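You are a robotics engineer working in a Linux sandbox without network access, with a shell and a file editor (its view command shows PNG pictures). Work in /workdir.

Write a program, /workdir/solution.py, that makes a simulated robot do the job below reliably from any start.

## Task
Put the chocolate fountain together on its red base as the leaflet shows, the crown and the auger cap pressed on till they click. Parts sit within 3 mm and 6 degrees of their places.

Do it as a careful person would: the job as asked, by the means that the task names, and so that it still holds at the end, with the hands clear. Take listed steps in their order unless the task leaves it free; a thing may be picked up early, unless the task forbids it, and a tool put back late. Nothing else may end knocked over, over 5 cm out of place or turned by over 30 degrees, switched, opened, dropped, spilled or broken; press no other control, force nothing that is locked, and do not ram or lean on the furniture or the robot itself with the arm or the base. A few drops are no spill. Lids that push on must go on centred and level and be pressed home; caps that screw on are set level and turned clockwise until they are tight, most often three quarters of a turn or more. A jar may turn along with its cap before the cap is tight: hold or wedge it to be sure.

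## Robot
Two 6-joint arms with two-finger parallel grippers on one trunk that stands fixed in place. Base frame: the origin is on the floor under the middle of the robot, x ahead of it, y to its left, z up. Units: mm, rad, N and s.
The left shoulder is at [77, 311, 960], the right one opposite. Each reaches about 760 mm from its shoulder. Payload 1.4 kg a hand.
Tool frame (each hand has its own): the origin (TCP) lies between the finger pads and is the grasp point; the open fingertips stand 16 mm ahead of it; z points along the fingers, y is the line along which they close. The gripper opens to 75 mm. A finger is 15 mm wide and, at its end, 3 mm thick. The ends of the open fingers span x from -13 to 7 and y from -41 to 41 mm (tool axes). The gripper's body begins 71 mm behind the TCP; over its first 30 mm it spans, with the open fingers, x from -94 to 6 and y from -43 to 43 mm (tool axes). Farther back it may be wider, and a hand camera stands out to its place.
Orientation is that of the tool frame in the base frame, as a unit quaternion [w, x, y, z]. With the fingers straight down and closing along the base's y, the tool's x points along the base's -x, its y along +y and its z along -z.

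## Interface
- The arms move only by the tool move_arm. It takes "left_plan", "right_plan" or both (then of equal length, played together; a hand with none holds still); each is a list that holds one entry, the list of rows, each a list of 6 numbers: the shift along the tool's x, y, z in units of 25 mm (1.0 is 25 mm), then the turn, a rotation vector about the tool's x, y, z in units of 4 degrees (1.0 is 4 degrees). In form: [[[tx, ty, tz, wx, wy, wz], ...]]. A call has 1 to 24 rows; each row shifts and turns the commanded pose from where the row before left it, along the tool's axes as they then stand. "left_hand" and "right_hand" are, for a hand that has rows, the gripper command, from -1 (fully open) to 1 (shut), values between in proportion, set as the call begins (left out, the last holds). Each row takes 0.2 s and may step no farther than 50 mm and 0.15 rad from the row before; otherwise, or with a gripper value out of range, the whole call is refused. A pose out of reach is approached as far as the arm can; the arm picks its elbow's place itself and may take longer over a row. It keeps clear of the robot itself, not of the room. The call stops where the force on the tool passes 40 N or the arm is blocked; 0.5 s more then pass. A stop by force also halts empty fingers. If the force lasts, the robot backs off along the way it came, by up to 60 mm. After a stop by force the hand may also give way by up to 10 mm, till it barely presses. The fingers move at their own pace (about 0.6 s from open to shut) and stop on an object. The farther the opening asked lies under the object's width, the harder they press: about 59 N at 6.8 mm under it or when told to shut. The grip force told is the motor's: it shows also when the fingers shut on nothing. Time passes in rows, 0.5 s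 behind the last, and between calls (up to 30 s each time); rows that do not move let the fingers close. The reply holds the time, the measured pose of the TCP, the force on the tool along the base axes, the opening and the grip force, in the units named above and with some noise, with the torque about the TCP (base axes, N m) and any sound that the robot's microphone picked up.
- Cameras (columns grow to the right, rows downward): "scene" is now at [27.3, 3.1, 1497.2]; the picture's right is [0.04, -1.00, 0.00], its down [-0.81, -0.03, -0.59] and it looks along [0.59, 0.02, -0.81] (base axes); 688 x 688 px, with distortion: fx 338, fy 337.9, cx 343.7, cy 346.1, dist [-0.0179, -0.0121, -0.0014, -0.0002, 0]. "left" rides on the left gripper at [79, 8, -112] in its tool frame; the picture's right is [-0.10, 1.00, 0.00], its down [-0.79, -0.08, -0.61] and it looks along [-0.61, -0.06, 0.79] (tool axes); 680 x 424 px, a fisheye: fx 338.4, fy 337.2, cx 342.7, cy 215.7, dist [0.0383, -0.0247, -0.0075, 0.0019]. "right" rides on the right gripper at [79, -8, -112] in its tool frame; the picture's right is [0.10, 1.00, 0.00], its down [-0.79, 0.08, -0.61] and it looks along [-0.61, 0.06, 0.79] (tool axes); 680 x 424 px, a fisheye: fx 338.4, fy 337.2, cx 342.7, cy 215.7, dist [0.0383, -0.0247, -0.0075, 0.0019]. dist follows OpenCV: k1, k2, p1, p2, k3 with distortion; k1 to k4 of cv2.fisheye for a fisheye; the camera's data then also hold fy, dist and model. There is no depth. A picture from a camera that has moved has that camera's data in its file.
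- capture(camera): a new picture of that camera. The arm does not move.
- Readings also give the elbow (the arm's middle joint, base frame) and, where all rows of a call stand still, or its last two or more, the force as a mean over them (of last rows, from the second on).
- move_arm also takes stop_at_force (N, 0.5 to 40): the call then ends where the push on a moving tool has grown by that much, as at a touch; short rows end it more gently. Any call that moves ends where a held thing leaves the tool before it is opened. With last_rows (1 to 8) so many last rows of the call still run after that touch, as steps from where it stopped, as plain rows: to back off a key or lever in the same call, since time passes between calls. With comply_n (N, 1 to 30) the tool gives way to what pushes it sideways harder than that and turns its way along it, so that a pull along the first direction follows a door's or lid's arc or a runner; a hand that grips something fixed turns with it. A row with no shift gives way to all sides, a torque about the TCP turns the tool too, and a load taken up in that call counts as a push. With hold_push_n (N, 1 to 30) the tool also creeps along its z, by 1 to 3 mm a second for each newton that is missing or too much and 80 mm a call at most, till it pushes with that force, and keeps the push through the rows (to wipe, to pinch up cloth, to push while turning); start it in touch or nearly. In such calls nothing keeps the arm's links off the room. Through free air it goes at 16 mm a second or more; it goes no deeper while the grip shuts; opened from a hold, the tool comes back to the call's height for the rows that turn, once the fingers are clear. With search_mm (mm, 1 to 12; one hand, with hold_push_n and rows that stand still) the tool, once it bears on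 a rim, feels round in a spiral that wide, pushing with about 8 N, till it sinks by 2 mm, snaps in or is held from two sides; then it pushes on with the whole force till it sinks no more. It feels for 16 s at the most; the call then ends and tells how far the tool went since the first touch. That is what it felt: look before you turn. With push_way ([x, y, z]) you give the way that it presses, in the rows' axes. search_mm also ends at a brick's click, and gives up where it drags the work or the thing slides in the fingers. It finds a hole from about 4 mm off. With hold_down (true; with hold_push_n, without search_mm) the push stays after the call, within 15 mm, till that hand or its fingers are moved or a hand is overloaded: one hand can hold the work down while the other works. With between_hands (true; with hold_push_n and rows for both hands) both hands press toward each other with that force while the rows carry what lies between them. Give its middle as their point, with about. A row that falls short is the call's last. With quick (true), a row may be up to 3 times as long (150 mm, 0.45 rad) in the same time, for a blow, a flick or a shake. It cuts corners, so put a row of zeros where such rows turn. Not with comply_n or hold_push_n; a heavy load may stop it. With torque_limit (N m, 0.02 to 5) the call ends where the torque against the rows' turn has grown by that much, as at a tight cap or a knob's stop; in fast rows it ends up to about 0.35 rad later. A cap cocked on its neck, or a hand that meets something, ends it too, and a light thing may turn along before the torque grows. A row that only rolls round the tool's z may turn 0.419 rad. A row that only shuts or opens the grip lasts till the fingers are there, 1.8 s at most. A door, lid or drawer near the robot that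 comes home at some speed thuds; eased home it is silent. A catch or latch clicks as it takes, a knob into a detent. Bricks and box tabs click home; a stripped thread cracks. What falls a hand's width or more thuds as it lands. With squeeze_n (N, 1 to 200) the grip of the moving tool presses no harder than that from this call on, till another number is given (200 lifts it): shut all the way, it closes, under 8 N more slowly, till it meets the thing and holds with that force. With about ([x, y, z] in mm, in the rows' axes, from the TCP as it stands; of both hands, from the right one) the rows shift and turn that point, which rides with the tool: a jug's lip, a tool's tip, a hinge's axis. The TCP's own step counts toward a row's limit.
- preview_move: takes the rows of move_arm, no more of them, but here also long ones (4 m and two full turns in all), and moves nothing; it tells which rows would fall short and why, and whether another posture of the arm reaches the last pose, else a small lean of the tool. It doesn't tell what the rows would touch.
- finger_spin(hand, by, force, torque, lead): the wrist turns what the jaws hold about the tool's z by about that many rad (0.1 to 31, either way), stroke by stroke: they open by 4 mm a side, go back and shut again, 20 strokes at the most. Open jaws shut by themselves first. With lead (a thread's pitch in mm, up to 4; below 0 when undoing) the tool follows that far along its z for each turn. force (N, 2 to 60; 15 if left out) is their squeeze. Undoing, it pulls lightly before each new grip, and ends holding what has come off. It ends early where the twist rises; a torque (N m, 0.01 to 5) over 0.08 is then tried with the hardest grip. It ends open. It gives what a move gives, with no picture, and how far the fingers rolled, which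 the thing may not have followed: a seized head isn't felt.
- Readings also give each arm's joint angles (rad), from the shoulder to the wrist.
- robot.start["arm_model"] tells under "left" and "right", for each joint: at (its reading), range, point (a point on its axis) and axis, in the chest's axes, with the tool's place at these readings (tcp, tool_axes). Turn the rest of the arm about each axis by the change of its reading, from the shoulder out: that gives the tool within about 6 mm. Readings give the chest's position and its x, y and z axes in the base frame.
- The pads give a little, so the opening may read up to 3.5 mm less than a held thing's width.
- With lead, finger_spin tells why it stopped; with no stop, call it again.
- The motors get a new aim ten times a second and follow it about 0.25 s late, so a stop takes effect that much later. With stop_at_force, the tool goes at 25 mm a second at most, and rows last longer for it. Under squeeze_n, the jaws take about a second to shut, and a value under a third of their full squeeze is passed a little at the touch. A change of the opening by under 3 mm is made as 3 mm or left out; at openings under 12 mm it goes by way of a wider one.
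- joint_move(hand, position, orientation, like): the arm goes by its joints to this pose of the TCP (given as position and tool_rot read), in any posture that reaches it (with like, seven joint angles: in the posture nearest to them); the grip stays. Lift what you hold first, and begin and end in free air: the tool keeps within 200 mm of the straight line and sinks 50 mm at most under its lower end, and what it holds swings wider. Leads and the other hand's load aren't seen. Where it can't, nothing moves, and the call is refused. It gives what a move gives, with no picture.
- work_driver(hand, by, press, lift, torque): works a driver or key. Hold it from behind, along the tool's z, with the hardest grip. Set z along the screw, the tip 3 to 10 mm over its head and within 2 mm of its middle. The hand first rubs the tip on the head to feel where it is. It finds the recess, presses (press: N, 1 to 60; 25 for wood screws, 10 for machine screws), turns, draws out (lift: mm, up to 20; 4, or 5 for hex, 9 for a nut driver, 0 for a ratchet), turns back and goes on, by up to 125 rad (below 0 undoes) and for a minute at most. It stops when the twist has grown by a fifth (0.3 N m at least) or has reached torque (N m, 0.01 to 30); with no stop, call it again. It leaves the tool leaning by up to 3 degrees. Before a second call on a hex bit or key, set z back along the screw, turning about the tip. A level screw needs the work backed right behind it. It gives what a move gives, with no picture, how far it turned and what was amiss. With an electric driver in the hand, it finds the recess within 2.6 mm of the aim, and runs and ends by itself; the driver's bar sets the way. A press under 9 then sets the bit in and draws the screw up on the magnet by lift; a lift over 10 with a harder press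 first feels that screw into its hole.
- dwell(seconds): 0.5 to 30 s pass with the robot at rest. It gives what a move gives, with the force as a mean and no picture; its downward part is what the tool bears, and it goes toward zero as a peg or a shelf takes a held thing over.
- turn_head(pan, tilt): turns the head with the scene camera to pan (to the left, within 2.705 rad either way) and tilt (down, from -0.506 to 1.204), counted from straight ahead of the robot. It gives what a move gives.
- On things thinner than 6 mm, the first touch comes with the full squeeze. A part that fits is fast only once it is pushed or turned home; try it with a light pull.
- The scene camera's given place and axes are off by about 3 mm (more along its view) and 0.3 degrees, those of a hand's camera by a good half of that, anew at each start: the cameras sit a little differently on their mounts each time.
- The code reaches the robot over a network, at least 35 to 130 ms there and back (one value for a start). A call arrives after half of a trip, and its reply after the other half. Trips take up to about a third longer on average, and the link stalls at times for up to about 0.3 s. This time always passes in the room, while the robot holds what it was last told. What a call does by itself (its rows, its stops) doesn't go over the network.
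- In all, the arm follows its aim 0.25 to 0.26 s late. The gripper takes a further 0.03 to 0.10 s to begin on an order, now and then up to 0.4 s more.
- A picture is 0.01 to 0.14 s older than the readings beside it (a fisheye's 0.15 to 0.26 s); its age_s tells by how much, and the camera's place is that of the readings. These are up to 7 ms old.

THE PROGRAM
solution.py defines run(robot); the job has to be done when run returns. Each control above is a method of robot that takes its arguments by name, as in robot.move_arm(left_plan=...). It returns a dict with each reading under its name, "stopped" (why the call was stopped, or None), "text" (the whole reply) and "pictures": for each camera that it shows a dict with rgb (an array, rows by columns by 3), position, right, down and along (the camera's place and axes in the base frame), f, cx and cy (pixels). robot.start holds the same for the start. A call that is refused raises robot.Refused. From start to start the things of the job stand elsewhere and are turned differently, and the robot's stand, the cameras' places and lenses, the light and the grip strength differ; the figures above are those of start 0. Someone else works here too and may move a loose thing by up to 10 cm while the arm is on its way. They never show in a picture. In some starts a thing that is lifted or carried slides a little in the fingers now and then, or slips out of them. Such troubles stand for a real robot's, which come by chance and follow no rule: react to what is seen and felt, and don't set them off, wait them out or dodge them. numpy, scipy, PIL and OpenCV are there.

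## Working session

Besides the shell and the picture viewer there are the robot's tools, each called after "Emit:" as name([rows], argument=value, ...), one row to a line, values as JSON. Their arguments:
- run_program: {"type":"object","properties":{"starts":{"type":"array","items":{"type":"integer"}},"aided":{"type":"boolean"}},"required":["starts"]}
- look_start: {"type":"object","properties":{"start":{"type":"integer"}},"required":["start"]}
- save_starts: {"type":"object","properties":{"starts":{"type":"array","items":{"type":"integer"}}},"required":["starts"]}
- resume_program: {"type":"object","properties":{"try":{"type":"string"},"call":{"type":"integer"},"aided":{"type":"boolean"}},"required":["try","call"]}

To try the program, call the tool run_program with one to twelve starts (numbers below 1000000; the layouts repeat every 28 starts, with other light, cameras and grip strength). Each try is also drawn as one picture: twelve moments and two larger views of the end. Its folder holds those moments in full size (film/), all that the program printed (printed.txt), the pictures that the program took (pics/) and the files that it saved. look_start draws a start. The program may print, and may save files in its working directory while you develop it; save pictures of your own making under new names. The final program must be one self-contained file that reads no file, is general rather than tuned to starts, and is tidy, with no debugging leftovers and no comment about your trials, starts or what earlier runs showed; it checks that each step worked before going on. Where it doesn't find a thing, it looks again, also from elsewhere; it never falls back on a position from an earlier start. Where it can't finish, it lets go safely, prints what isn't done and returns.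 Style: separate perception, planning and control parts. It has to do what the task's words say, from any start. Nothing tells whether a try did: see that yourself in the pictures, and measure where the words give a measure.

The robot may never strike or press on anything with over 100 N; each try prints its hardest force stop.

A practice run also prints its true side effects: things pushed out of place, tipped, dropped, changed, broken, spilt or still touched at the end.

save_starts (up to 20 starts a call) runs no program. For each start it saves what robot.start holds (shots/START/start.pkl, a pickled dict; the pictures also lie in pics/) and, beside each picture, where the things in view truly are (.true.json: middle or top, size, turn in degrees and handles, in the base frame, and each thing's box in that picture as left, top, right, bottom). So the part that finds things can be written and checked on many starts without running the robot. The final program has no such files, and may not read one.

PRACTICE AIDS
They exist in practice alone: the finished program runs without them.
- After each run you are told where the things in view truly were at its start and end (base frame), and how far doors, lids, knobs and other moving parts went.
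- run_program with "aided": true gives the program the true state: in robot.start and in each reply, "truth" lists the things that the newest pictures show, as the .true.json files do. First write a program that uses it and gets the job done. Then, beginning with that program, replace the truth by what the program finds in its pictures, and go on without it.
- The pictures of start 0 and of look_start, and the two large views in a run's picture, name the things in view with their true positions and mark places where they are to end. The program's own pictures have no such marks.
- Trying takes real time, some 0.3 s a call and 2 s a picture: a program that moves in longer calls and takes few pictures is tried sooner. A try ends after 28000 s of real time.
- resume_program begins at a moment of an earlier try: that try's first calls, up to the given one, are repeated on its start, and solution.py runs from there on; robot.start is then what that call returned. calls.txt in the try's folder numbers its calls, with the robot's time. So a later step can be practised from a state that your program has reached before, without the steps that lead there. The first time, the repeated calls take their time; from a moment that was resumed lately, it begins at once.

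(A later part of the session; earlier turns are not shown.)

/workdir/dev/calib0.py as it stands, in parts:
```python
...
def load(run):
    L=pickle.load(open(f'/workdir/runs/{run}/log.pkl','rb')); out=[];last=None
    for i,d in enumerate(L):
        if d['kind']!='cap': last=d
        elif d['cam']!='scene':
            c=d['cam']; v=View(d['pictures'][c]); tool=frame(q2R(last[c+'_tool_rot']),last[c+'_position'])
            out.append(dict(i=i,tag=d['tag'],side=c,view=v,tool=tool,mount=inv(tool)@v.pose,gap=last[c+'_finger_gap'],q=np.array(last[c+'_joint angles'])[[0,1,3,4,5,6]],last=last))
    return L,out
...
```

```bash
cd /workdir/dev; cat explore_lib.py kin.py vis.py models.py
```

```text
import numpy as np, pickle, time, os
from scipy.spatial.transform import Rotation as Rot
LOG=[]
def q2R(q): return Rot.from_quat([q[1],q[2],q[3],q[0]]).as_matrix()
def tool_R(yaw=0.,tilt=0.):
    "yaw deg about z; tilt>0: fingers lean away from camera side (forward)"
    R0=np.diag([-1.,1,-1])
    return Rot.from_euler('z',yaw,degrees=True).as_matrix()@Rot.from_euler('y',-tilt,degrees=True).as_matrix()@R0
class Arm:
    def __init__(s,robot,side):
        s.r=robot; s.side=side; s.last=robot.start
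        s.p=np.array(robot.start[side+'_position'],float); s.R=q2R(robot.start[side+'_tool_rot'])
    def rows(s,p,R,step=30.,rot=0.12,n=None):
        p=np.array(p,float)
        rv=Rot.from_matrix(s.R.T@R).as_rotvec()
        n=n or max(1,int(np.ceil(max(np.linalg.norm(p-s.p)/step,np.linalg.norm(rv)/rot))))
        out=[];Rc=s.R.copy();d=(p-s.p)/n
        for i in range(n):
            out.append(list(Rc.T@d/25)+list(np.degrees(rv/n)/4))
            Rc=Rc@Rot.from_rotvec(rv/n).as_matrix()
        return out
    def call(s,rows,grip=None,**kw):
        a={s.side+'_plan':[[[float(v) for v in r] for r in rows]]}
        if grip is not None:a[s.side+'_hand']=grip
        t=time.time()
        rep=s.r.move_arm(**a,**kw); s.last=rep
        rec(rep,side=s.side,cp=s.p.copy(),cR=s.R.copy(),kw=kw,wall=time.time()-t,kind='move')
        return rep
    def go(s,p,R=None,grip=None,step=30.,hold=0,**kw):
        R=s.R if R is None else R
        rows=s.rows(p,R,step)+[[0]*6]*hold
        s.p=np.array(p,float); s.R=R
        for i in range(0,len(rows),24): rep=s.call(rows[i:i+24],grip,**kw)
        e=s.mp()-s.p; er=np.degrees(Rot.from_matrix(s.mR()@s.R.T).as_rotvec())
        print(s.side,'t=%.1f'%rep['time'],'cmd',s.p.round(1),'err',e.round(1),er.round(1),'F',rep[s.side+'_force'],'gap',rep[s.side+'_finger_gap'],rep['stopped'] or '')
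        return rep
    def mp(s): return np.array(s.last[s.side+'_position'])
    def mR(s): return q2R(s.last[s.side+'_tool_rot'])
def rec(rep,**kw):
    d={k:v for k,v in rep.items() if k!='pictures'}
    d['pictures']={c:dict(p) for c,p in (rep.get('pictures') or {}).items()}
    d.update(kw); LOG.append(d)
def cap(robot,cam,tag=''):
    t=time.time(); rep=robot.capture(camera=cam); rec(rep,kind='cap',cam=cam,tag=tag,wall=time.time()-t); return rep
def save(): pickle.dump(LOG,open('log.pkl','wb'))
def truth(rep):
    T={}
    for t in rep['truth']:
        n=t['name']
        while n in T: n+='2'
        T[n]=t
    return T
import numpy as np,pickle
from scipy.spatial.transform import Rotation as Rot
def rodr(a,t):
    K=np.array([[0,-a[2],a[1]],[a[2],0,-a[0]],[-a[1],a[0],0]])
    return np.eye(3)+np.sin(t)*K+(1-np.cos(t))*K@K
class Kin:
    def __init__(s,m,chest=(0,0,960.)):
        idx=[0,1,3,4,5,6]
        s.at=np.array(m['at'])[idx]; s.lim=np.array(m['range'])[idx]
        s.pt=np.array(m['point'])[idx]+chest; ax=np.array(m['axis'])[idx]; s.ax=ax/np.linalg.norm(ax,axis=1)[:,None]
        s.tcp=np.array(m['tcp'])+chest
        U,_,V=np.linalg.svd(np.array(m['tool_axes']).T); s.R0=U@V
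    def fk(s,q,jac=False):
        R=np.eye(3);t=np.zeros(3);P=[];A=[]
        for i in range(6):
            P.append(R@s.pt[i]+t);A.append(R@s.ax[i])
            r=rodr(s.ax[i],q[i]-s.at[i]); t=t+R@(s.pt[i]-r@s.pt[i]); R=R@r
        p=R@s.tcp+t
        if not jac: return p,R@s.R0
        P=np.array(P);A=np.array(A)
        return p,R@s.R0,np.vstack([np.cross(A,p-P).T,A.T]),P
    def ik(s,p,R,q0=None,margin=0.0):
        q=(s.at if q0 is None else q0).copy()
        for it in range(60):
            pp,RR,J,_=s.fk(q,True)
            e=np.r_[p-pp,200*Rot.from_matrix(R@RR.T).as_rotvec()]
            if np.linalg.norm(e)<0.05:break
            J=J.copy();J[3:]*=200
            dq=np.linalg.solve(J.T@J+100*np.eye(6),J.T@e)
            dq*=min(1,0.4/np.abs(dq).max())
            q=np.clip(q+dq,s.lim[:,0]+margin,s.lim[:,1]-margin)
        return q,np.linalg.norm(e)
def tool_R(yaw=0.,tilt=0.):
    R0=np.diag([-1.,1,-1])
    return Rot.from_euler('z',yaw,degrees=True).as_matrix()@Rot.from_euler('y',-tilt,degrees=True).as_matrix()@R0
import numpy as np, cv2
from scipy.spatial.transform import Rotation
def unit(v): 
    v=np.asarray(v,float); return v/np.linalg.norm(v,axis=-1,keepdims=True)
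def turn(rv): return cv2.Rodrigues(np.asarray(rv,float))[0]
def frame(R=None,p=(0,0,0)):
    T=np.eye(4)
    if R is not None: T[:3,:3]=R
    T[:3,3]=p; return T
def inv(T): return frame(T[:3,:3].T,-T[:3,:3].T@T[:3,3])
def apply(T,X): return X@T[:3,:3].T+T[:3,3]
def ortho(M):
    U,_,V=np.linalg.svd(M); return U@V
class View:
    def __init__(s,pic):
        s.pose=frame(ortho(np.array([pic['right'],pic['down'],pic['along']]).T),pic['position'])
        s.f=np.array([pic['f'],pic['fy']]); s.c=np.array([pic['cx'],pic['cy']]); s.k=np.array(pic['dist']); s.fish=pic['model']=='fisheye'
        s.rgb=pic['rgb']; s.img=cv2.GaussianBlur(s.rgb.astype(np.float32),(0,0),0.6); s._resp={}
    def pixels(s,X):
        k=s.k
        if s.fish:
            r=np.hypot(X[:,0],X[:,1])+1e-9; t=np.arctan2(r,X[:,2]); t2=t*t
            return X[:,:2]*(t*(1+t2*(k[0]+t2*(k[1]+t2*(k[2]+t2*k[3]))))/r)[:,None]*s.f+s.c
        x,y=X[:,0]/X[:,2],X[:,1]/X[:,2]; r2=x*x+y*y; g=1+r2*(k[0]+r2*(k[1]+r2*k[4]))
        return np.c_[x*g+2*k[2]*x*y+k[3]*(r2+2*x*x),y*g+k[2]*(r2+2*y*y)+2*k[3]*x*y]*s.f+s.c
    def response(s,blur=1.0):
        if blur not in s._resp:
            im=cv2.GaussianBlur(np.sqrt(s.rgb.astype(np.float32)+8)*22,(0,0),blur)
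            gx=cv2.Sobel(im,cv2.CV_32F,1,0,scale=1/8);gy=cv2.Sobel(im,cv2.CV_32F,0,1,scale=1/8)
            xx,xy,yy=(gx*gx).mean(2),(gx*gy).mean(2),(gy*gy).mean(2)
            mag=np.sqrt(xx+yy)+1e-3; sat=mag/(mag+4)
            out=[]
            for a in np.arange(12)*np.pi/12:
                c2=(xx*np.cos(a)**2+2*xy*np.cos(a)*np.sin(a)+yy*np.sin(a)**2)/mag**2
                out.append((sat*(c2**4-0.27)).astype(np.float32))
            s._resp[blur]=np.array(out)
        return s._resp[blur]
class Shape:
    "profile: rows (r,z,flag) running counter-clockwise in (r,z); flag 1 = crease that shows, 0 = shows only as outline"
    def __init__(s,rows):
        a=np.array(rows,float); s.pts=a[:,:2]; s.crease=a[:,2]
        s.a=s.pts; s.b=np.roll(s.pts,-1,0); d=s.b-s.a
        s.n=unit(np.c_[d[:,1],-d[:,0]]+1e-12)
    def outline(s,eye,step):
        rho=np.hypot(eye[0],eye[1])+1e-6; th0=np.arctan2(eye[1],eye[0]); P=[];T=[];I=[];W=[]
        for i,(r,z) in enumerate(s.pts):
            if r<0.5 or s.crease[i]<0: continue
            th=th0+np.linspace(0,2*np.pi,max(12,int(2*np.pi*r/step)),endpoint=False)
            front=[n[0]*(rho*np.cos(th-th0)-r)+n[1]*(eye[2]-z)>0 for n in (s.n[i-1],s.n[i])]
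            keep=(front[0]!=front[1])|(front[0]&(s.crease[i]>0))
            th=th[keep]; P.append(np.c_[r*np.cos(th),r*np.sin(th),np.full(len(th),z)]);T.append(np.c_[-np.sin(th),np.cos(th),0*th]);I.append(np.full(len(th),i));W.append(np.zeros(len(th)))
        for i,(a,b,n) in enumerate(zip(s.a,s.b,s.n)):
            if n[0]<0.05 or s.crease[i]<-1: continue
            c=(n[0]*a[0]+n[1]*(a[1]-eye[2]))/(n[0]*rho)
            if abs(c)>=1: continue
            m=max(1,int(np.linalg.norm(b-a)/step)); w=(np.arange(m)+.5)/m; rz=a+w[:,None]*(b-a)
            for th in (th0+np.arccos(c),th0-np.arccos(c)):
                P.append(np.c_[rz[:,0]*np.cos(th),rz[:,0]*np.sin(th),rz[:,1]]); d=unit(b-a)
                T.append(np.tile([d[0]*np.cos(th),d[0]*np.sin(th),d[1]],(m,1)));I.append(np.full(m,i));W.append(w)
        return np.vstack(P),np.vstack(T),np.concatenate(I),np.concatenate(W)
    def hides(s,P,eye,skip=1.5):
        D=eye-P; L=np.linalg.norm(D,axis=1,keepdims=True); D=D/L
        A=(D[:,:2]**2).sum(1)[:,None];B=(P[:,:2]*D[:,:2]).sum(1)[:,None];C=(P[:,:2]**2).sum(1)[:,None]
        dr,dz=(s.b-s.a).T; dz=np.where(np.abs(dz)<1e-3,1e-3,dz); k=dr/dz
        r0=s.a[:,0]+k*(P[:,2:]-s.a[:,1]); r1=k*D[:,2:]
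        qa=A-r1*r1;qb=B-r0*r1;qc=C-r0*r0; disc=qb*qb-qa*qc; root=np.sqrt(np.maximum(disc,0)); hit=np.zeros(len(P),bool)
        for sg in (-1,1):
            t=(-qb+sg*root)/np.where(np.abs(qa)<1e-12,1e-12,qa); w=(P[:,2:]+t*D[:,2:]-s.a[:,1])/dz
            hit|=((disc>0)&(t>skip)&(t<L)&(w>=0)&(w<=1)).any(1)
        return hit
def edge_peaks(view,uv,n,reach,step=0.5):
    "strength profile along normals"
    o=np.arange(-reach-1,reach+1.01,step); t=np.c_[-n[:,1],n[:,0]]; prof=0
    for k in (-1.2,0,1.2):
        g=(uv+k*t)[:,None,:]+o[None,:,None]*n[:,None,:]
        prof=prof+cv2.remap(view.img,g.astype(np.float32),None,cv2.INTER_CUBIC,borderMode=cv2.BORDER_REPLICATE)/3
    d=np.sqrt((((prof[:,2:]-prof[:,:-2])/(2*step))**2).mean(2)); o=o[1:-1]
    a,b,c=d[:,:-2],d[:,1:-1],d[:,2:]
    pk=(b>=a)&(b>c)
    return o[1:-1]+step*0.5*(a-c)/np.minimum(a-2*b+c,-1e-6)*pk, b*pk
from vis import *
def tier(R,mid):
    return [(R,0,1)]+mid+[(21.4,14.5,1),(21.4,26.8,1),(18.3,26.8,1),(18.3,12.5,0),(R-2,0,-1)]
ROWS={
'base':[(0,0,0),(66,0,1),(70,6,0),(70,44,0),(67,52,0),(60,57,0),(56,58,1),(56,60,1),(12,60,1),(12,72,1),(4,72,1),(4,84,1),(0,84,0)],
'basin':[(13,0,0),(58,0,0),(70,7,0),(80.5,30,1),(79.5,30,-1),(68,8,1),(57,2,1),(21.5,2,1),(21.5,26,1),(18.5,26,1),(18.5,12,1),(13,12,1)],
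'auger':[(0,0,0),(12.4,0,1),(12.4,14.4,1),(5.6,14.4,-2),(5.6,122,-1),(5.6,146,1),(3.8,146,1),(3.8,158,1),(0,158,0)],
'tower':[(17.5,0,1),(17.5,41,1),(21,41,1),(21,44,1),(17.5,44,1),(17.5,134,1),(14.9,134,1),(14.9,0,0)],
'large':tier(55,[(49.4,5.7,0),(37.8,11.4,0)]),'medium':tier(44,[(40.2,5.8,0),(32,11.8,0)]),'small':tier(34,[(31.6,5.8,0),(27,12,0)]),
'spacer':[(21.8,0,1),(21.8,15.6,1),(18.6,15.6,1),(18.6,0,1)],
'crown':[(21.5,0,1),(21.5,12,0),(27.8,23.8,1),(25.7,23.8,1),(19.2,13,1),(15,13,1),(15,10,0),(18.3,10,0),(18.3,0,0)],
'cap':[(0,0,0),(10.7,0,1),(10.7,15,0),(10.3,19,0),(8,22.4,0),(4.2,24.4,0),(0,25,0)],
'stand':[(0,0,0),(27.8,0,1),(27.8,9.8,1),(4,9.8,1),(4,22,1),(0,22,0)],
}
NAMES={'fountain base':'base','fountain basin':'basin','fountain auger':'auger','fountain tower':'tower','large tier':'large','medium tier':'medium','small tier':'small','tier spacer':'spacer','fountain crown':'crown','auger cap':'cap','peg stand':'stand'}
```

```bash
cd /workdir/dev; cat calib0.py errm.py show.py
```

```text
import sys;sys.path.insert(0,'/workdir/dev')
from show import *
from models import *
import json
from scipy.spatial import ConvexHull
from kin import *
def q2R(q): return Rotation.from_quat([q[1],q[2],q[3],q[0]]).as_matrix()
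def hull(pts,grow=0):
    e=ConvexHull(pts).equations.copy(); e[:,3]-=grow; return e
def hand_hulls(gap,grow=2):
    H=[]
    for sg in(1,-1):
        g=gap/2
        H.append(hull([(x,sg*(g+y),z) for x,y,z in [(7,0,16),(-13,0,16),(7,3,16),(-13,3,16),(7,0,-71),(7,24,-50),(7,22,-71),(-50,0,-50),(-50,0,-71),(-50,24,-50),(-50,22,-71)]],grow))
    H.append(hull([(x,y,z) for x in(-94,9) for y in(-50,50) for z in(-52,-130)],grow))
    return H
def hull_hides(e,P,eye):
    a=P@e[:,:3].T+e[:,3]; b=e[:,:3]@eye+e[:,3]
    t=a/np.where(np.abs(a-b)<1e-9,1e-9,a-b)
    lo=np.where(a>b,t,0).max(1); hi=np.where(a<b,t,1).min(1)
    return np.maximum(lo,0)<np.minimum(hi,1)
def samples(view,cam,parts,shapes,hands=(),px=3.):
    out=[];Ci=inv(cam);eye=cam[:3,3]
    for j,(k,T) in enumerate(parts):
        c=apply(Ci,T[None,:3,3])[0]
        if c[2]<0.3*np.linalg.norm(c): continue
        e=apply(inv(T),eye[None])[0]
        P,D,I,W=shapes[k].outline(e,px*np.linalg.norm(c)/view.f[0])
        X=apply(T,P); uv=view.pixels(apply(Ci,X)); h,w=view.img.shape[:2]
        ok=(uv[:,0]>4)&(uv[:,0]<w-5)&(uv[:,1]>4)&(uv[:,1]<h-5)
        if view.fish: ok&=np.linalg.norm(uv-view.c,axis=1)<345
        P,D,I,W,X,uv=[a[ok] for a in(P,D,I,W,X,uv)]
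        if not len(P): continue
        ok=np.ones(len(P),bool)
        for k2,T2 in parts:
            Ti=inv(T2); ok&=~shapes[k2].hides(apply(Ti,X),apply(Ti,eye[None])[0])
        for Tt,H in hands:
            Ti=inv(Tt)
            for hh in H: ok&=~hull_hides(hh,apply(Ti,X),apply(Ti,eye[None])[0])
        t=view.pixels(apply(Ci,X+0.2*D@T[:3,:3].T))-uv; t=unit(t+1e-9)
        if ok.sum(): out.append(dict(j=j,k=k,P=P[ok],I=I[ok],W=W[ok],X=X[ok],uv=uv[ok],n=np.c_[-t[:,1],t[:,0]][ok]))
    return out
def search(view,uv,n,R,blur=1.5):
    M=view.response(blur); b=np.round(np.arctan2(n[:,1],n[:,0])/np.pi*12).astype(int)%12
    M=np.pad(M,((0,0),(R,R),(R,R))); S=np.zeros((2*R+1,2*R+1),np.float32)
    for (u,v),k in zip(np.round(uv).astype(int),b): S+=M[k,v:v+2*R+1,u:u+2*R+1]
    return S/len(uv)
def match(view,uv,n,reach):
    o,st=edge_peaks(view,uv,n,reach)
    sc=st/(st+6)*np.exp(-0.5*(o/(0.6*reach))**2); k=sc.argmax(1); i=np.arange(len(uv))
    return o[i,k],st[i,k]
def fit_cam(view,cam,parts,shapes,mount,H,sched=(8,6,4,3,2.5,2,2)):
    for reach in sched:
        S=samples(view,cam,parts,shapes,[(cam@inv(mount),H)] if H else ())
        X=np.vstack([s['X'] for s in S]);uv=np.vstack([s['uv'] for s in S]);n=np.vstack([s['n'] for s in S])
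        o,st=match(view,uv,n,reach); Xc=apply(inv(cam),X)
        J=np.array([((view.pixels(Xc+np.cross(d[3:],Xc)+d[:3])-uv)*n).sum(1)/np.abs(d).sum() for d in np.diag([.01]*3+[1e-4]*3)]).T
        x=np.zeros(6)
        for it in range(5):
            r=o-J@x; w=st**2/(st**2+16)/(1+(r/(reach/4))**2)**2
            x=np.linalg.solve((J.T*w)@J+np.diag([.02]*3+[300]*3),(J.T*w)@o)
        cam=cam@inv(frame(turn(x[3:]),x[:3]))
    return cam,float(np.mean((np.abs(o)<0.8)&(st>2.5)))
def draw(view,S,k=2,rot=True):
    im=cv2.resize((255*(view.rgb[...,::-1]/255.)**0.8).astype(np.uint8),None,fx=k,fy=k,interpolation=cv2.INTER_CUBIC)
    for s in S:
        for u in s['uv']: cv2.circle(im,tuple(np.round(((u+.5)*k-.5)*8).astype(int)),5,(255,0,255),-1,cv2.LINE_AA,3)
    return np.ascontiguousarray(im[::-1,::-1]) if rot and view.fish else im
def truth_parts(things):
    out=[]
    for t in things:
        if t['name'] in NAMES:
            out.append((NAMES[t['name']],frame(None,[t['centre'][0],t['centre'][1],t['foot_top_z'][0]])))
    if not any(k=='stand' for k,_ in out):
        for k,T in list(out):
            if k=='auger': out.append(('stand',frame(None,[T[0,3],T[1,3],730])))
    return out
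def coarse(view,cam,parts,shapes,mount,H):
    best=None
    for roll in np.radians([-6,-4,-2,0,2,4,6]):
        c=cam@frame(turn([0,0,roll]))
        S=samples(view,c,parts,shapes,[(c@inv(mount),H)],px=5)
        if not S: return None,0
        uv=np.vstack([s['uv'] for s in S]);n=np.vstack([s['n'] for s in S])
        M=search(view,uv,n,45,2.0); v,u=np.unravel_index(M.argmax(),M.shape)
        c=c@frame(turn([(v-45)/338,-(u-45)/338,0]))
        try: c,q=fit_cam(view,c,parts,shapes,mount,H)
        except ValueError: continue
        if best is None or q>best[1]: best=(c,q)
    return best or (None,0)
def load(run):
    L=pickle.load(open(f'/workdir/runs/{run}/log.pkl','rb')); out=[];last=None
    for i,d in enumerate(L):
        if d['kind']!='cap': last=d
        elif d['cam']!='scene':
            c=d['cam']; v=View(d['pictures'][c]); tool=frame(q2R(last[c+'_tool_rot']),last[c+'_position'])
            out.append(dict(i=i,tag=d['tag'],side=c,view=v,tool=tool,mount=inv(tool)@v.pose,gap=last[c+'_finger_gap'],q=np.array(last[c+'_joint angles'])[[0,1,3,4,5,6]],last=last))
    return L,out
if __name__=='__main__':
    L,O=load('005_start0'); parts=truth_parts(json.load(open('/workdir/shots/0/pics/000_scene.true.json'))['things'])
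    shapes={k:Shape(v) for k,v in ROWS.items()}; cams={};ims=[]
    for o in O:
        c,q=coarse(o['view'],o['view'].pose,parts,shapes,o['mount'],hand_hulls(o['gap']))
        if c is None: continue
        Tt=c@inv(o['mount'])
        print(o['i'],o['side'],o['tag'],round(q,2),(Tt[:3,3]-o['tool'][:3,3]).round(1),np.degrees(Rotation.from_matrix(Tt[:3,:3]@o['tool'][:3,:3].T).as_rotvec()).round(1))
        cams[o['i']]=(c,q)
    pickle.dump(cams,open('/workdir/dev/cams0.pkl','wb'))
from calib0 import *
from scipy.optimize import least_squares
np.set_printoptions(suppress=True,linewidth=200,precision=2)
def logT(T): return np.r_[T[:3,3],Rotation.from_matrix(T[:3,:3]).as_rotvec()]
def grav(K,q):
    p,R,J,P=K.fk(q,True); A=J[3:].T
    com=[(P[1]+P[2])/2,(P[2]+P[3])/2,(P[3]+P[4])/2,P[5]+R[:,2]*20]; m=[1.3,1.0,.4,1.0]; first=[1,2,3,5]
    t=np.zeros(6)
    for c,mm,f in zip(com,m,first):
        for j in range(f+1): t[j]+=A[j]@np.cross(c-P[j],[0,0,-9.81*mm])/1000
    return t
for run in('006_start0','006_start13'):
  obs,model,rows,parts=pickle.load(open(f'obs_{run}.pkl','rb'))
  L=pickle.load(open(f'/workdir/runs/{run}/log.pkl','rb'))
  for side in('left','right'):
    K=Kin(model[side]); O=[o for o in obs if o['side']==side]
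    moves=[(i,d) for i,d in enumerate(L) if d['kind']!='cap']
    for o in O:
        o['g']=grav(K,o['q']); prev=[d for i,d in moves if i<o['i']][-2]
        dq=o['q']-np.array(prev[side+'_joint angles'])[[0,1,3,4,5,6]]; o['dir']=np.clip(dq/0.01,-1,1)
        o['F0']=frame(K.fk(o['q'])[1],K.fk(o['q'])[0]); o['mount']=inv(o['tool'])@o['given']
        w,V=np.linalg.eigh(np.linalg.inv(np.linalg.inv(o['info'])*1.0+np.diag([.1**2]*3+[3e-4**2]*3))); o['W']=(V*np.sqrt(w))@V.T
    def pred(x,o,use):
        dq=x[:6]*.01745+(x[18:24]*.01745*o['g'] if 'g' in use else 0)+(x[24:30]*.01745*o['dir'] if 'b' in use else 0)
        if 'G' in use: dq=dq+x[30:36]*.01745*np.tanh(o['g']/0.05)
        p,R=K.fk(o['q']+dq); T=frame(R,p)@inv(o['F0'])@o['tool']
        if 'w' in use: T=frame(None,K.pt[0])@frame(turn(x[15:18]*.01745),x[12:15])@frame(None,-K.pt[0])@T
        if 't' in use: T=frame(None,x[12:15])@T
        return T@o['mount']@frame(turn(x[9:12]*.01745),x[6:9])
    sig=np.r_[[3]*6,[2]*3,[.2]*3,[20]*3,[1]*3,[1]*6,[1]*6,[1]*6]
    for use in('gwb','gtb','gwbG'):
        f=lambda x:np.array([o['W']@logT(inv(o['cam'])@pred(x,o,use)) for o in O])
        x=np.zeros(36)
        for it in range(3):
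            r=f(x); J=np.array([(f(x+1e-3*d)-r)/1e-3 for d in np.eye(36)]).transpose(1,2,0); d=np.zeros(36)
            for k in range(6):
                w=1/(1+((r+J@d)**2).sum(1)/20) if it+k else np.ones(len(r))
                A=np.einsum('n,nij,nik->jk',w,J,J)+np.diag(sig**-2.); d=-np.linalg.solve(A,np.einsum('n,nij,ni->j',w,J,r)+x/sig**2)
            x=x+d
        E=np.array([logT(inv(o['cam']@inv(o['mount']))@pred(x,o,use)@inv(o['mount'])) for o in O])
        print(run,side,use,'chi %.1f'%np.median((f(x)**2).sum(1)),'med|e|',np.median(np.abs(E[:,:3]),0),np.degrees(np.median(np.abs(E[:,3:]),0)))
        if use in('gwb',): print('   off',x[:6],'cam',x[6:12],'\n   grav',x[18:24],'back',x[24:30],'w',x[12:18])
import pickle,sys,cv2,numpy as np
def pics(run):
    L=pickle.load(open(f'/workdir/runs/{run}/log.pkl','rb'))
    return [(i,d['tag'],d['cam'],d['pictures'][d['cam']],d) for i,d in enumerate(L) if d['kind']=='cap']
def sheet(ims,cols,path):
    h=max(i.shape[0] for i in ims);w=max(i.shape[1] for i in ims)
    ims=[cv2.copyMakeBorder(i,0,h-i.shape[0],0,w-i.shape[1],0) for i in ims]
    while len(ims)%cols: ims.append(np.zeros_like(ims[0]))
    cv2.imwrite(path,np.vstack([np.hstack(ims[i:i+cols]) for i in range(0,len(ims),cols)]))
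def bgr(p,label=None,rot=False):
    im=np.ascontiguousarray(p['rgb'][...,::-1])
    if rot: im=np.ascontiguousarray(im[::-1,::-1])
    if label: cv2.putText(im,label,(5,18),0,0.6,(0,255,255),2)
    return im
```

View /workdir/start0/pics/000_scene.png

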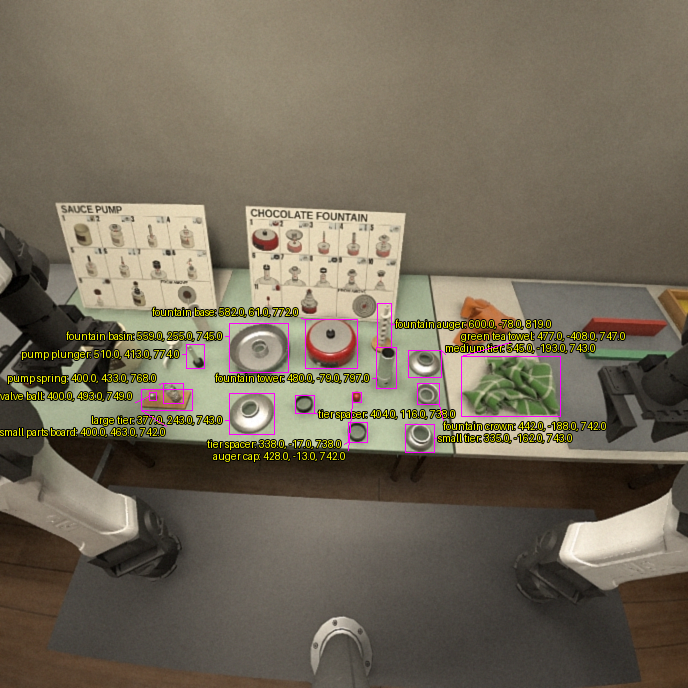

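```bash
cd /workdir; ls runs runs/006_start0 | head -50; python3 -c "
import json,pickle
t=json.load(open('shots/0/pics/000_scene.true.json'))
print(t.keys())
for x in t['things']: print(x)
s=pickle.load(open('shots/0/start.pkl','rb'))
print(s.keys()); print(s['arm_model']['right'])
"; ls -la dev/*.png
```

```text
runs:
003_start4
004_start0
005_start0
006_start0
006_start13

runs/006_start0:
calls.txt
film
film.png
log.pkl
pics
printed.txt
solution.py
dict_keys(['time_s', 'things'])
{'name': 'fountain base', 'centre': [582.0, 61.0, 772.0], 'size': [140.0, 140.0, 84.0], 'yaw': -101.0, 'tilt': 0, 'foot_top_z': [730.0, 814.0], 'box': [305, 319, 357, 368]}
{'name': 'fountain basin', 'centre': [559.0, 255.0, 745.0], 'size': [161.0, 161.0, 30.0], 'yaw': -88.0, 'tilt': 0, 'foot_top_z': [730.0, 760.0], 'box': [229, 323, 288, 372]}
{'name': 'fountain auger', 'centre': [600.0, -78.0, 819.0], 'size': [27.0, 26.0, 158.0], 'yaw': -84.0, 'tilt': 0, 'foot_top_z': [740.0, 898.0], 'box': [377, 303, 391, 347]}
{'name': 'fountain tower', 'centre': [480.0, -79.0, 797.0], 'size': [42.0, 42.0, 134.0], 'yaw': 113.0, 'tilt': 0, 'foot_top_z': [730.0, 864.0], 'box': [376, 347, 396, 388]}
{'name': 'large tier', 'centre': [377.0, 243.0, 743.0], 'size': [110.0, 110.0, 27.0], 'yaw': 34.0, 'tilt': 0, 'foot_top_z': [730.0, 757.0], 'box': [229, 393, 274, 434]}
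{'name': 'tier spacer', 'centre': [404.0, 116.0, 738.0], 'size': [44.0, 44.0, 16.0], 'yaw': -105.0, 'tilt': 0, 'foot_top_z': [730.0, 746.0], 'box': [295, 395, 314, 413]}
{'name': 'medium tier', 'centre': [545.0, -193.0, 743.0], 'size': [88.0, 88.0, 27.0], 'yaw': -179.0, 'tilt': 0, 'foot_top_z': [730.0, 757.0], 'box': [408, 350, 441, 377]}
{'name': 'tier spacer', 'centre': [338.0, -17.0, 738.0], 'size': [44.0, 44.0, 16.0], 'yaw': 156.0, 'tilt': 0, 'foot_top_z': [730.0, 746.0], 'box': [348, 422, 367, 442]}
{'name': 'small tier', 'centre': [335.0, -162.0, 743.0], 'size': [68.0, 68.0, 27.0], 'yaw': -55.0, 'tilt': 0, 'foot_top_z': [730.0, 757.0], 'box': [405, 424, 434, 452]}
{'name': 'fountain crown', 'centre': [442.0, -188.0, 742.0], 'size': [56.0, 56.0, 24.0], 'yaw': 10.0, 'tilt': 0, 'foot_top_z': [730.0, 754.0], 'box': [417, 383, 439, 404]}
{'name': 'auger cap', 'centre': [428.0, -13.0, 742.0], 'size': [22.0, 22.0, 25.0], 'yaw': -23.0, 'tilt': 0, 'foot_top_z': [730.0, 755.0], 'box': [352, 392, 361, 402]}
{'name': 'pump spring', 'centre': [400.0, 433.0, 768.0], 'size': [25.0, 25.0, 60.0], 'yaw': -90.0, 'tilt': 0, 'foot_top_z': [738.0, 798.0], 'box': [163, 383, 183, 403]}
{'name': 'valve ball', 'centre': [400.0, 493.0, 749.0], 'size': [18.0, 18.0, 18.0], 'yaw': -90.0, 'tilt': 0, 'foot_top_z': [740.0, 758.0], 'box': [149, 392, 156, 400]}
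{'name': 'small parts board', 'centre': [400.0, 463.0, 742.0], 'size': [110.0, 48.0, 24.0], 'yaw': -90.0, 'tilt': 0, 'foot_top_z': [730.0, 754.0], 'box': [141, 389, 192, 410]}
{'name': 'green tea towel', 'centre': [477.0, -408.0, 747.0], 'corners': [[400.0, -307.0, 732.0], [410.0, -511.0, 735.0], [548.0, -531.0, 734.0], [575.0, -361.0, 732.0]], 'top_z': 790.0, 'own_corners': [[456.0, -319.0, 731.0], [415.0, -375.0, 731.0], [550.0, -487.0, 731.0], [575.0, -361.0, 732.0]], 'lies_open': 0.27, 'box': [461, 356, 560, 416]}
{'name': 'pump plunger', 'centre': [510.0, 413.0, 774.0], 'size': [26.0, 26.0, 88.0], 'yaw': -90.0, 'tilt': 0, 'foot_top_z': [730.0, 818.0], 'box': [186, 344, 204, 368]}
dict_keys(['stopped', 'text', 'time', 'left_position', 'left_tool_rot', 'left_force', 'left_ft_torque', 'left_finger_gap', 'left_grip_force', 'left_joint angles', 'left_elbow', 'right_position', 'right_tool_rot', 'right_force', 'right_ft_torque', 'right_finger_gap', 'right_grip_force', 'right_joint angles', 'right_elbow', 'chest position', 'chest axes', 'head pan, tilt', 'pictures', 'arm_model'])
{'at': [-0.59795, 0.07976, 0.0, 1.79594, 1.25786, 1.58232, -0.59463], 'range': [[-2.58309, 3.01942], [-1.53589, 2.05949], [0.0, 0.0], [0.03491, 3.05433], [-1.53589, 1.53589], [0.03491, 3.10669], [-2.05949, 2.05949]], 'point': [[60.0, -300.0, -40.9], [76.5, -311.2, 0.0], [76.5, -311.2, 0.0], [93.9, -323.1, 263.2], [302.0, -464.8, 246.8], [335.1, -487.4, 173.2], [302.5, -465.6, 137.5]], 'axis': [[0.0, 0.0, 1.0], [0.563, 0.8265, 0.0], [0.0, 0.0, 0.0], [0.563, 0.8265, 0.0], [0.563, 0.8265, 0.0], [-0.8264, 0.563, -0.0081], [0.0002, -0.014, -0.9999]], 'slides': [False, False, False, False, False, False, False], 'tcp': [258.5, -467.3, 6.5], 'tool_axes': [[-1.0, 0.0034, -0.0003], [0.0034, 0.9999, -0.014],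 [0.0002, -0.014, -0.9999]]}
-rw-r--r-- 1 agent agent  591677 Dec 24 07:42 dev/a.png
-rw-r--r-- 1 agent agent  912607 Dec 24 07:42 dev/b.png
-rw-r--r-- 1 agent agent 2046631 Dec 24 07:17 dev/m0.png
-rw-r--r-- 1 agent agent 2106269 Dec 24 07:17 dev/m1.png
-rw-r--r-- 1 agent agent 2009748 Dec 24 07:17 dev/m2.png
-rw-r--r-- 1 agent agent 2179953 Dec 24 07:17 dev/m3.png
-rw-r--r-- 1 agent agent 1398612 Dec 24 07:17 dev/m4.png
-rw-r--r-- 1 agent agent 2558226 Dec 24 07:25 dev/s0.png
-rw-r--r-- 1 agent agent 2602946 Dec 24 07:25 dev/s1.png
-rw-r--r-- 1 agent agent 2501252 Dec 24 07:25 dev/s2.png
-rw-r--r-- 1 agent agent 2462741 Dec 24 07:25 dev/s3.png
-rw-r--r-- 1 agent agent 2136155 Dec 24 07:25 dev/s4.png
-rw-r--r-- 1 agent agent 1346095 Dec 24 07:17 dev/z0.png
-rw-r--r-- 1 agent agent 1483949 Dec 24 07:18 dev/z4.png
```

View /workdir/dev/m1.png

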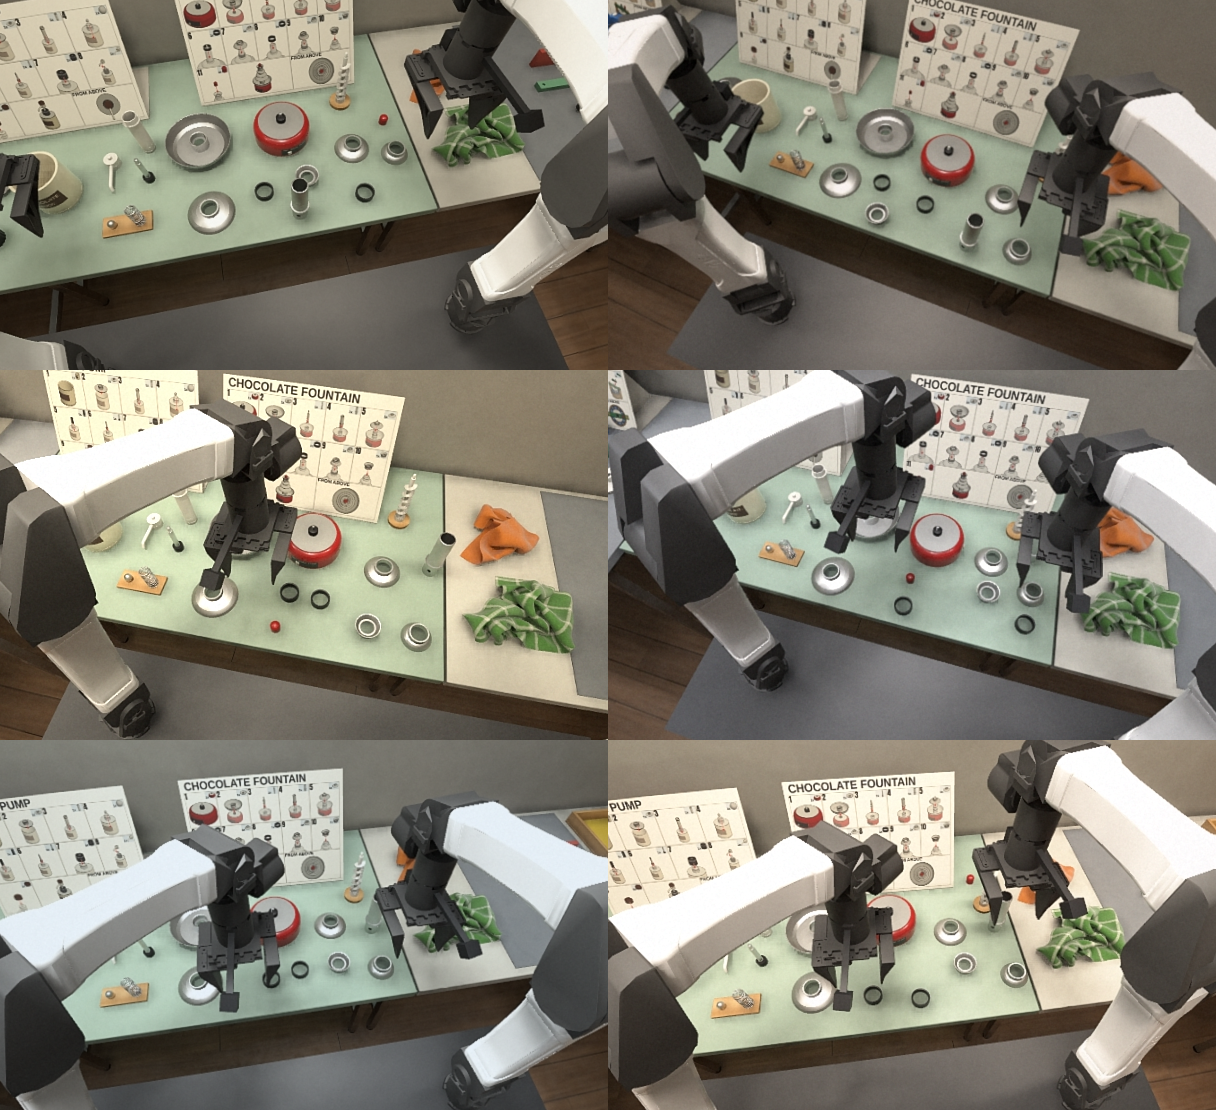

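View /workdir/dev/b.png

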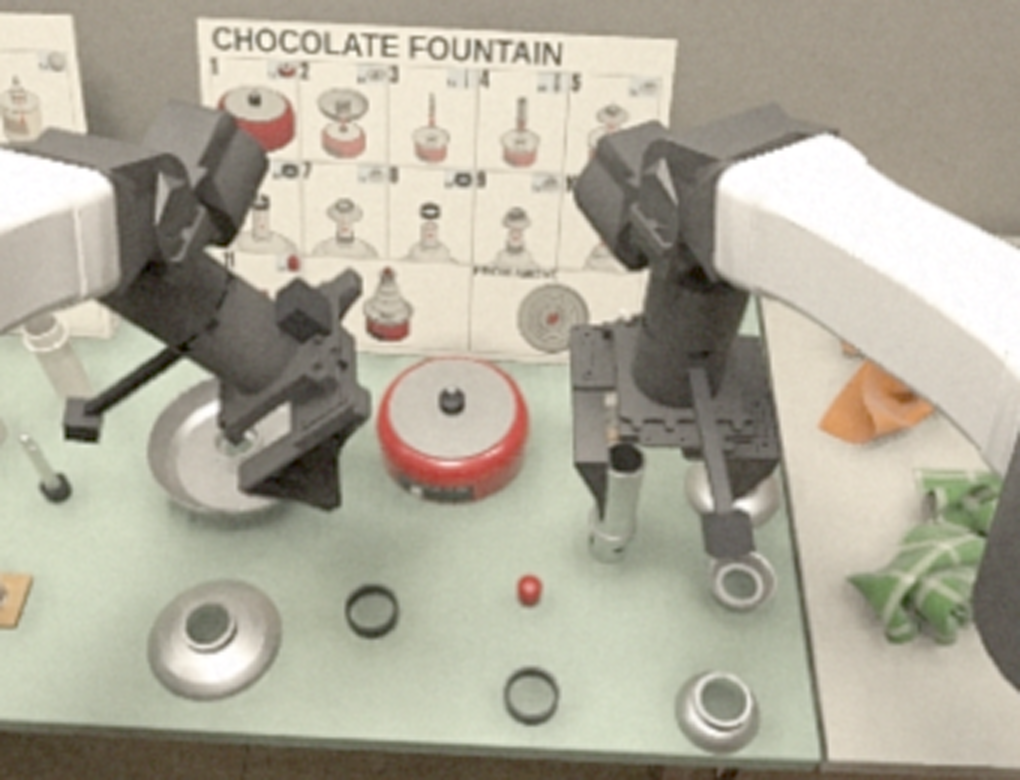

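```bash
cd /workdir/dev; cat > f0.py <<'E'
import pickle,numpy as np,cv2
from calib0 import *
ims={'left':[],'right':[]}
for n in range(28):
    s=pickle.load(open(f'/workdir/shots/{n}/start.pkl','rb'))
    for side in ims: ims[side].append(s['pictures'][side]['rgb'])
L,O=load('006_start0')
med=np.median([o['view'].rgb for o in O if o['side']=='right'],0).astype(np.uint8)
im=(255*(med[::-1,::-1,::-1]/255.)**0.6).astype(np.uint8)
im2=(255*(ims['right'][3][::-1,::-1,::-1]/255.)**0.6).astype(np.uint8)
cv2.imwrite('a.png',cv2.resize(np.vstack([im,im2]),None,fx=1.6,fy=1.6,interpolation=cv2.INTER_CUBIC))
print(set(round(o['gap']) for o in O))
E
python3 f0.py
```

```text
{75}
```

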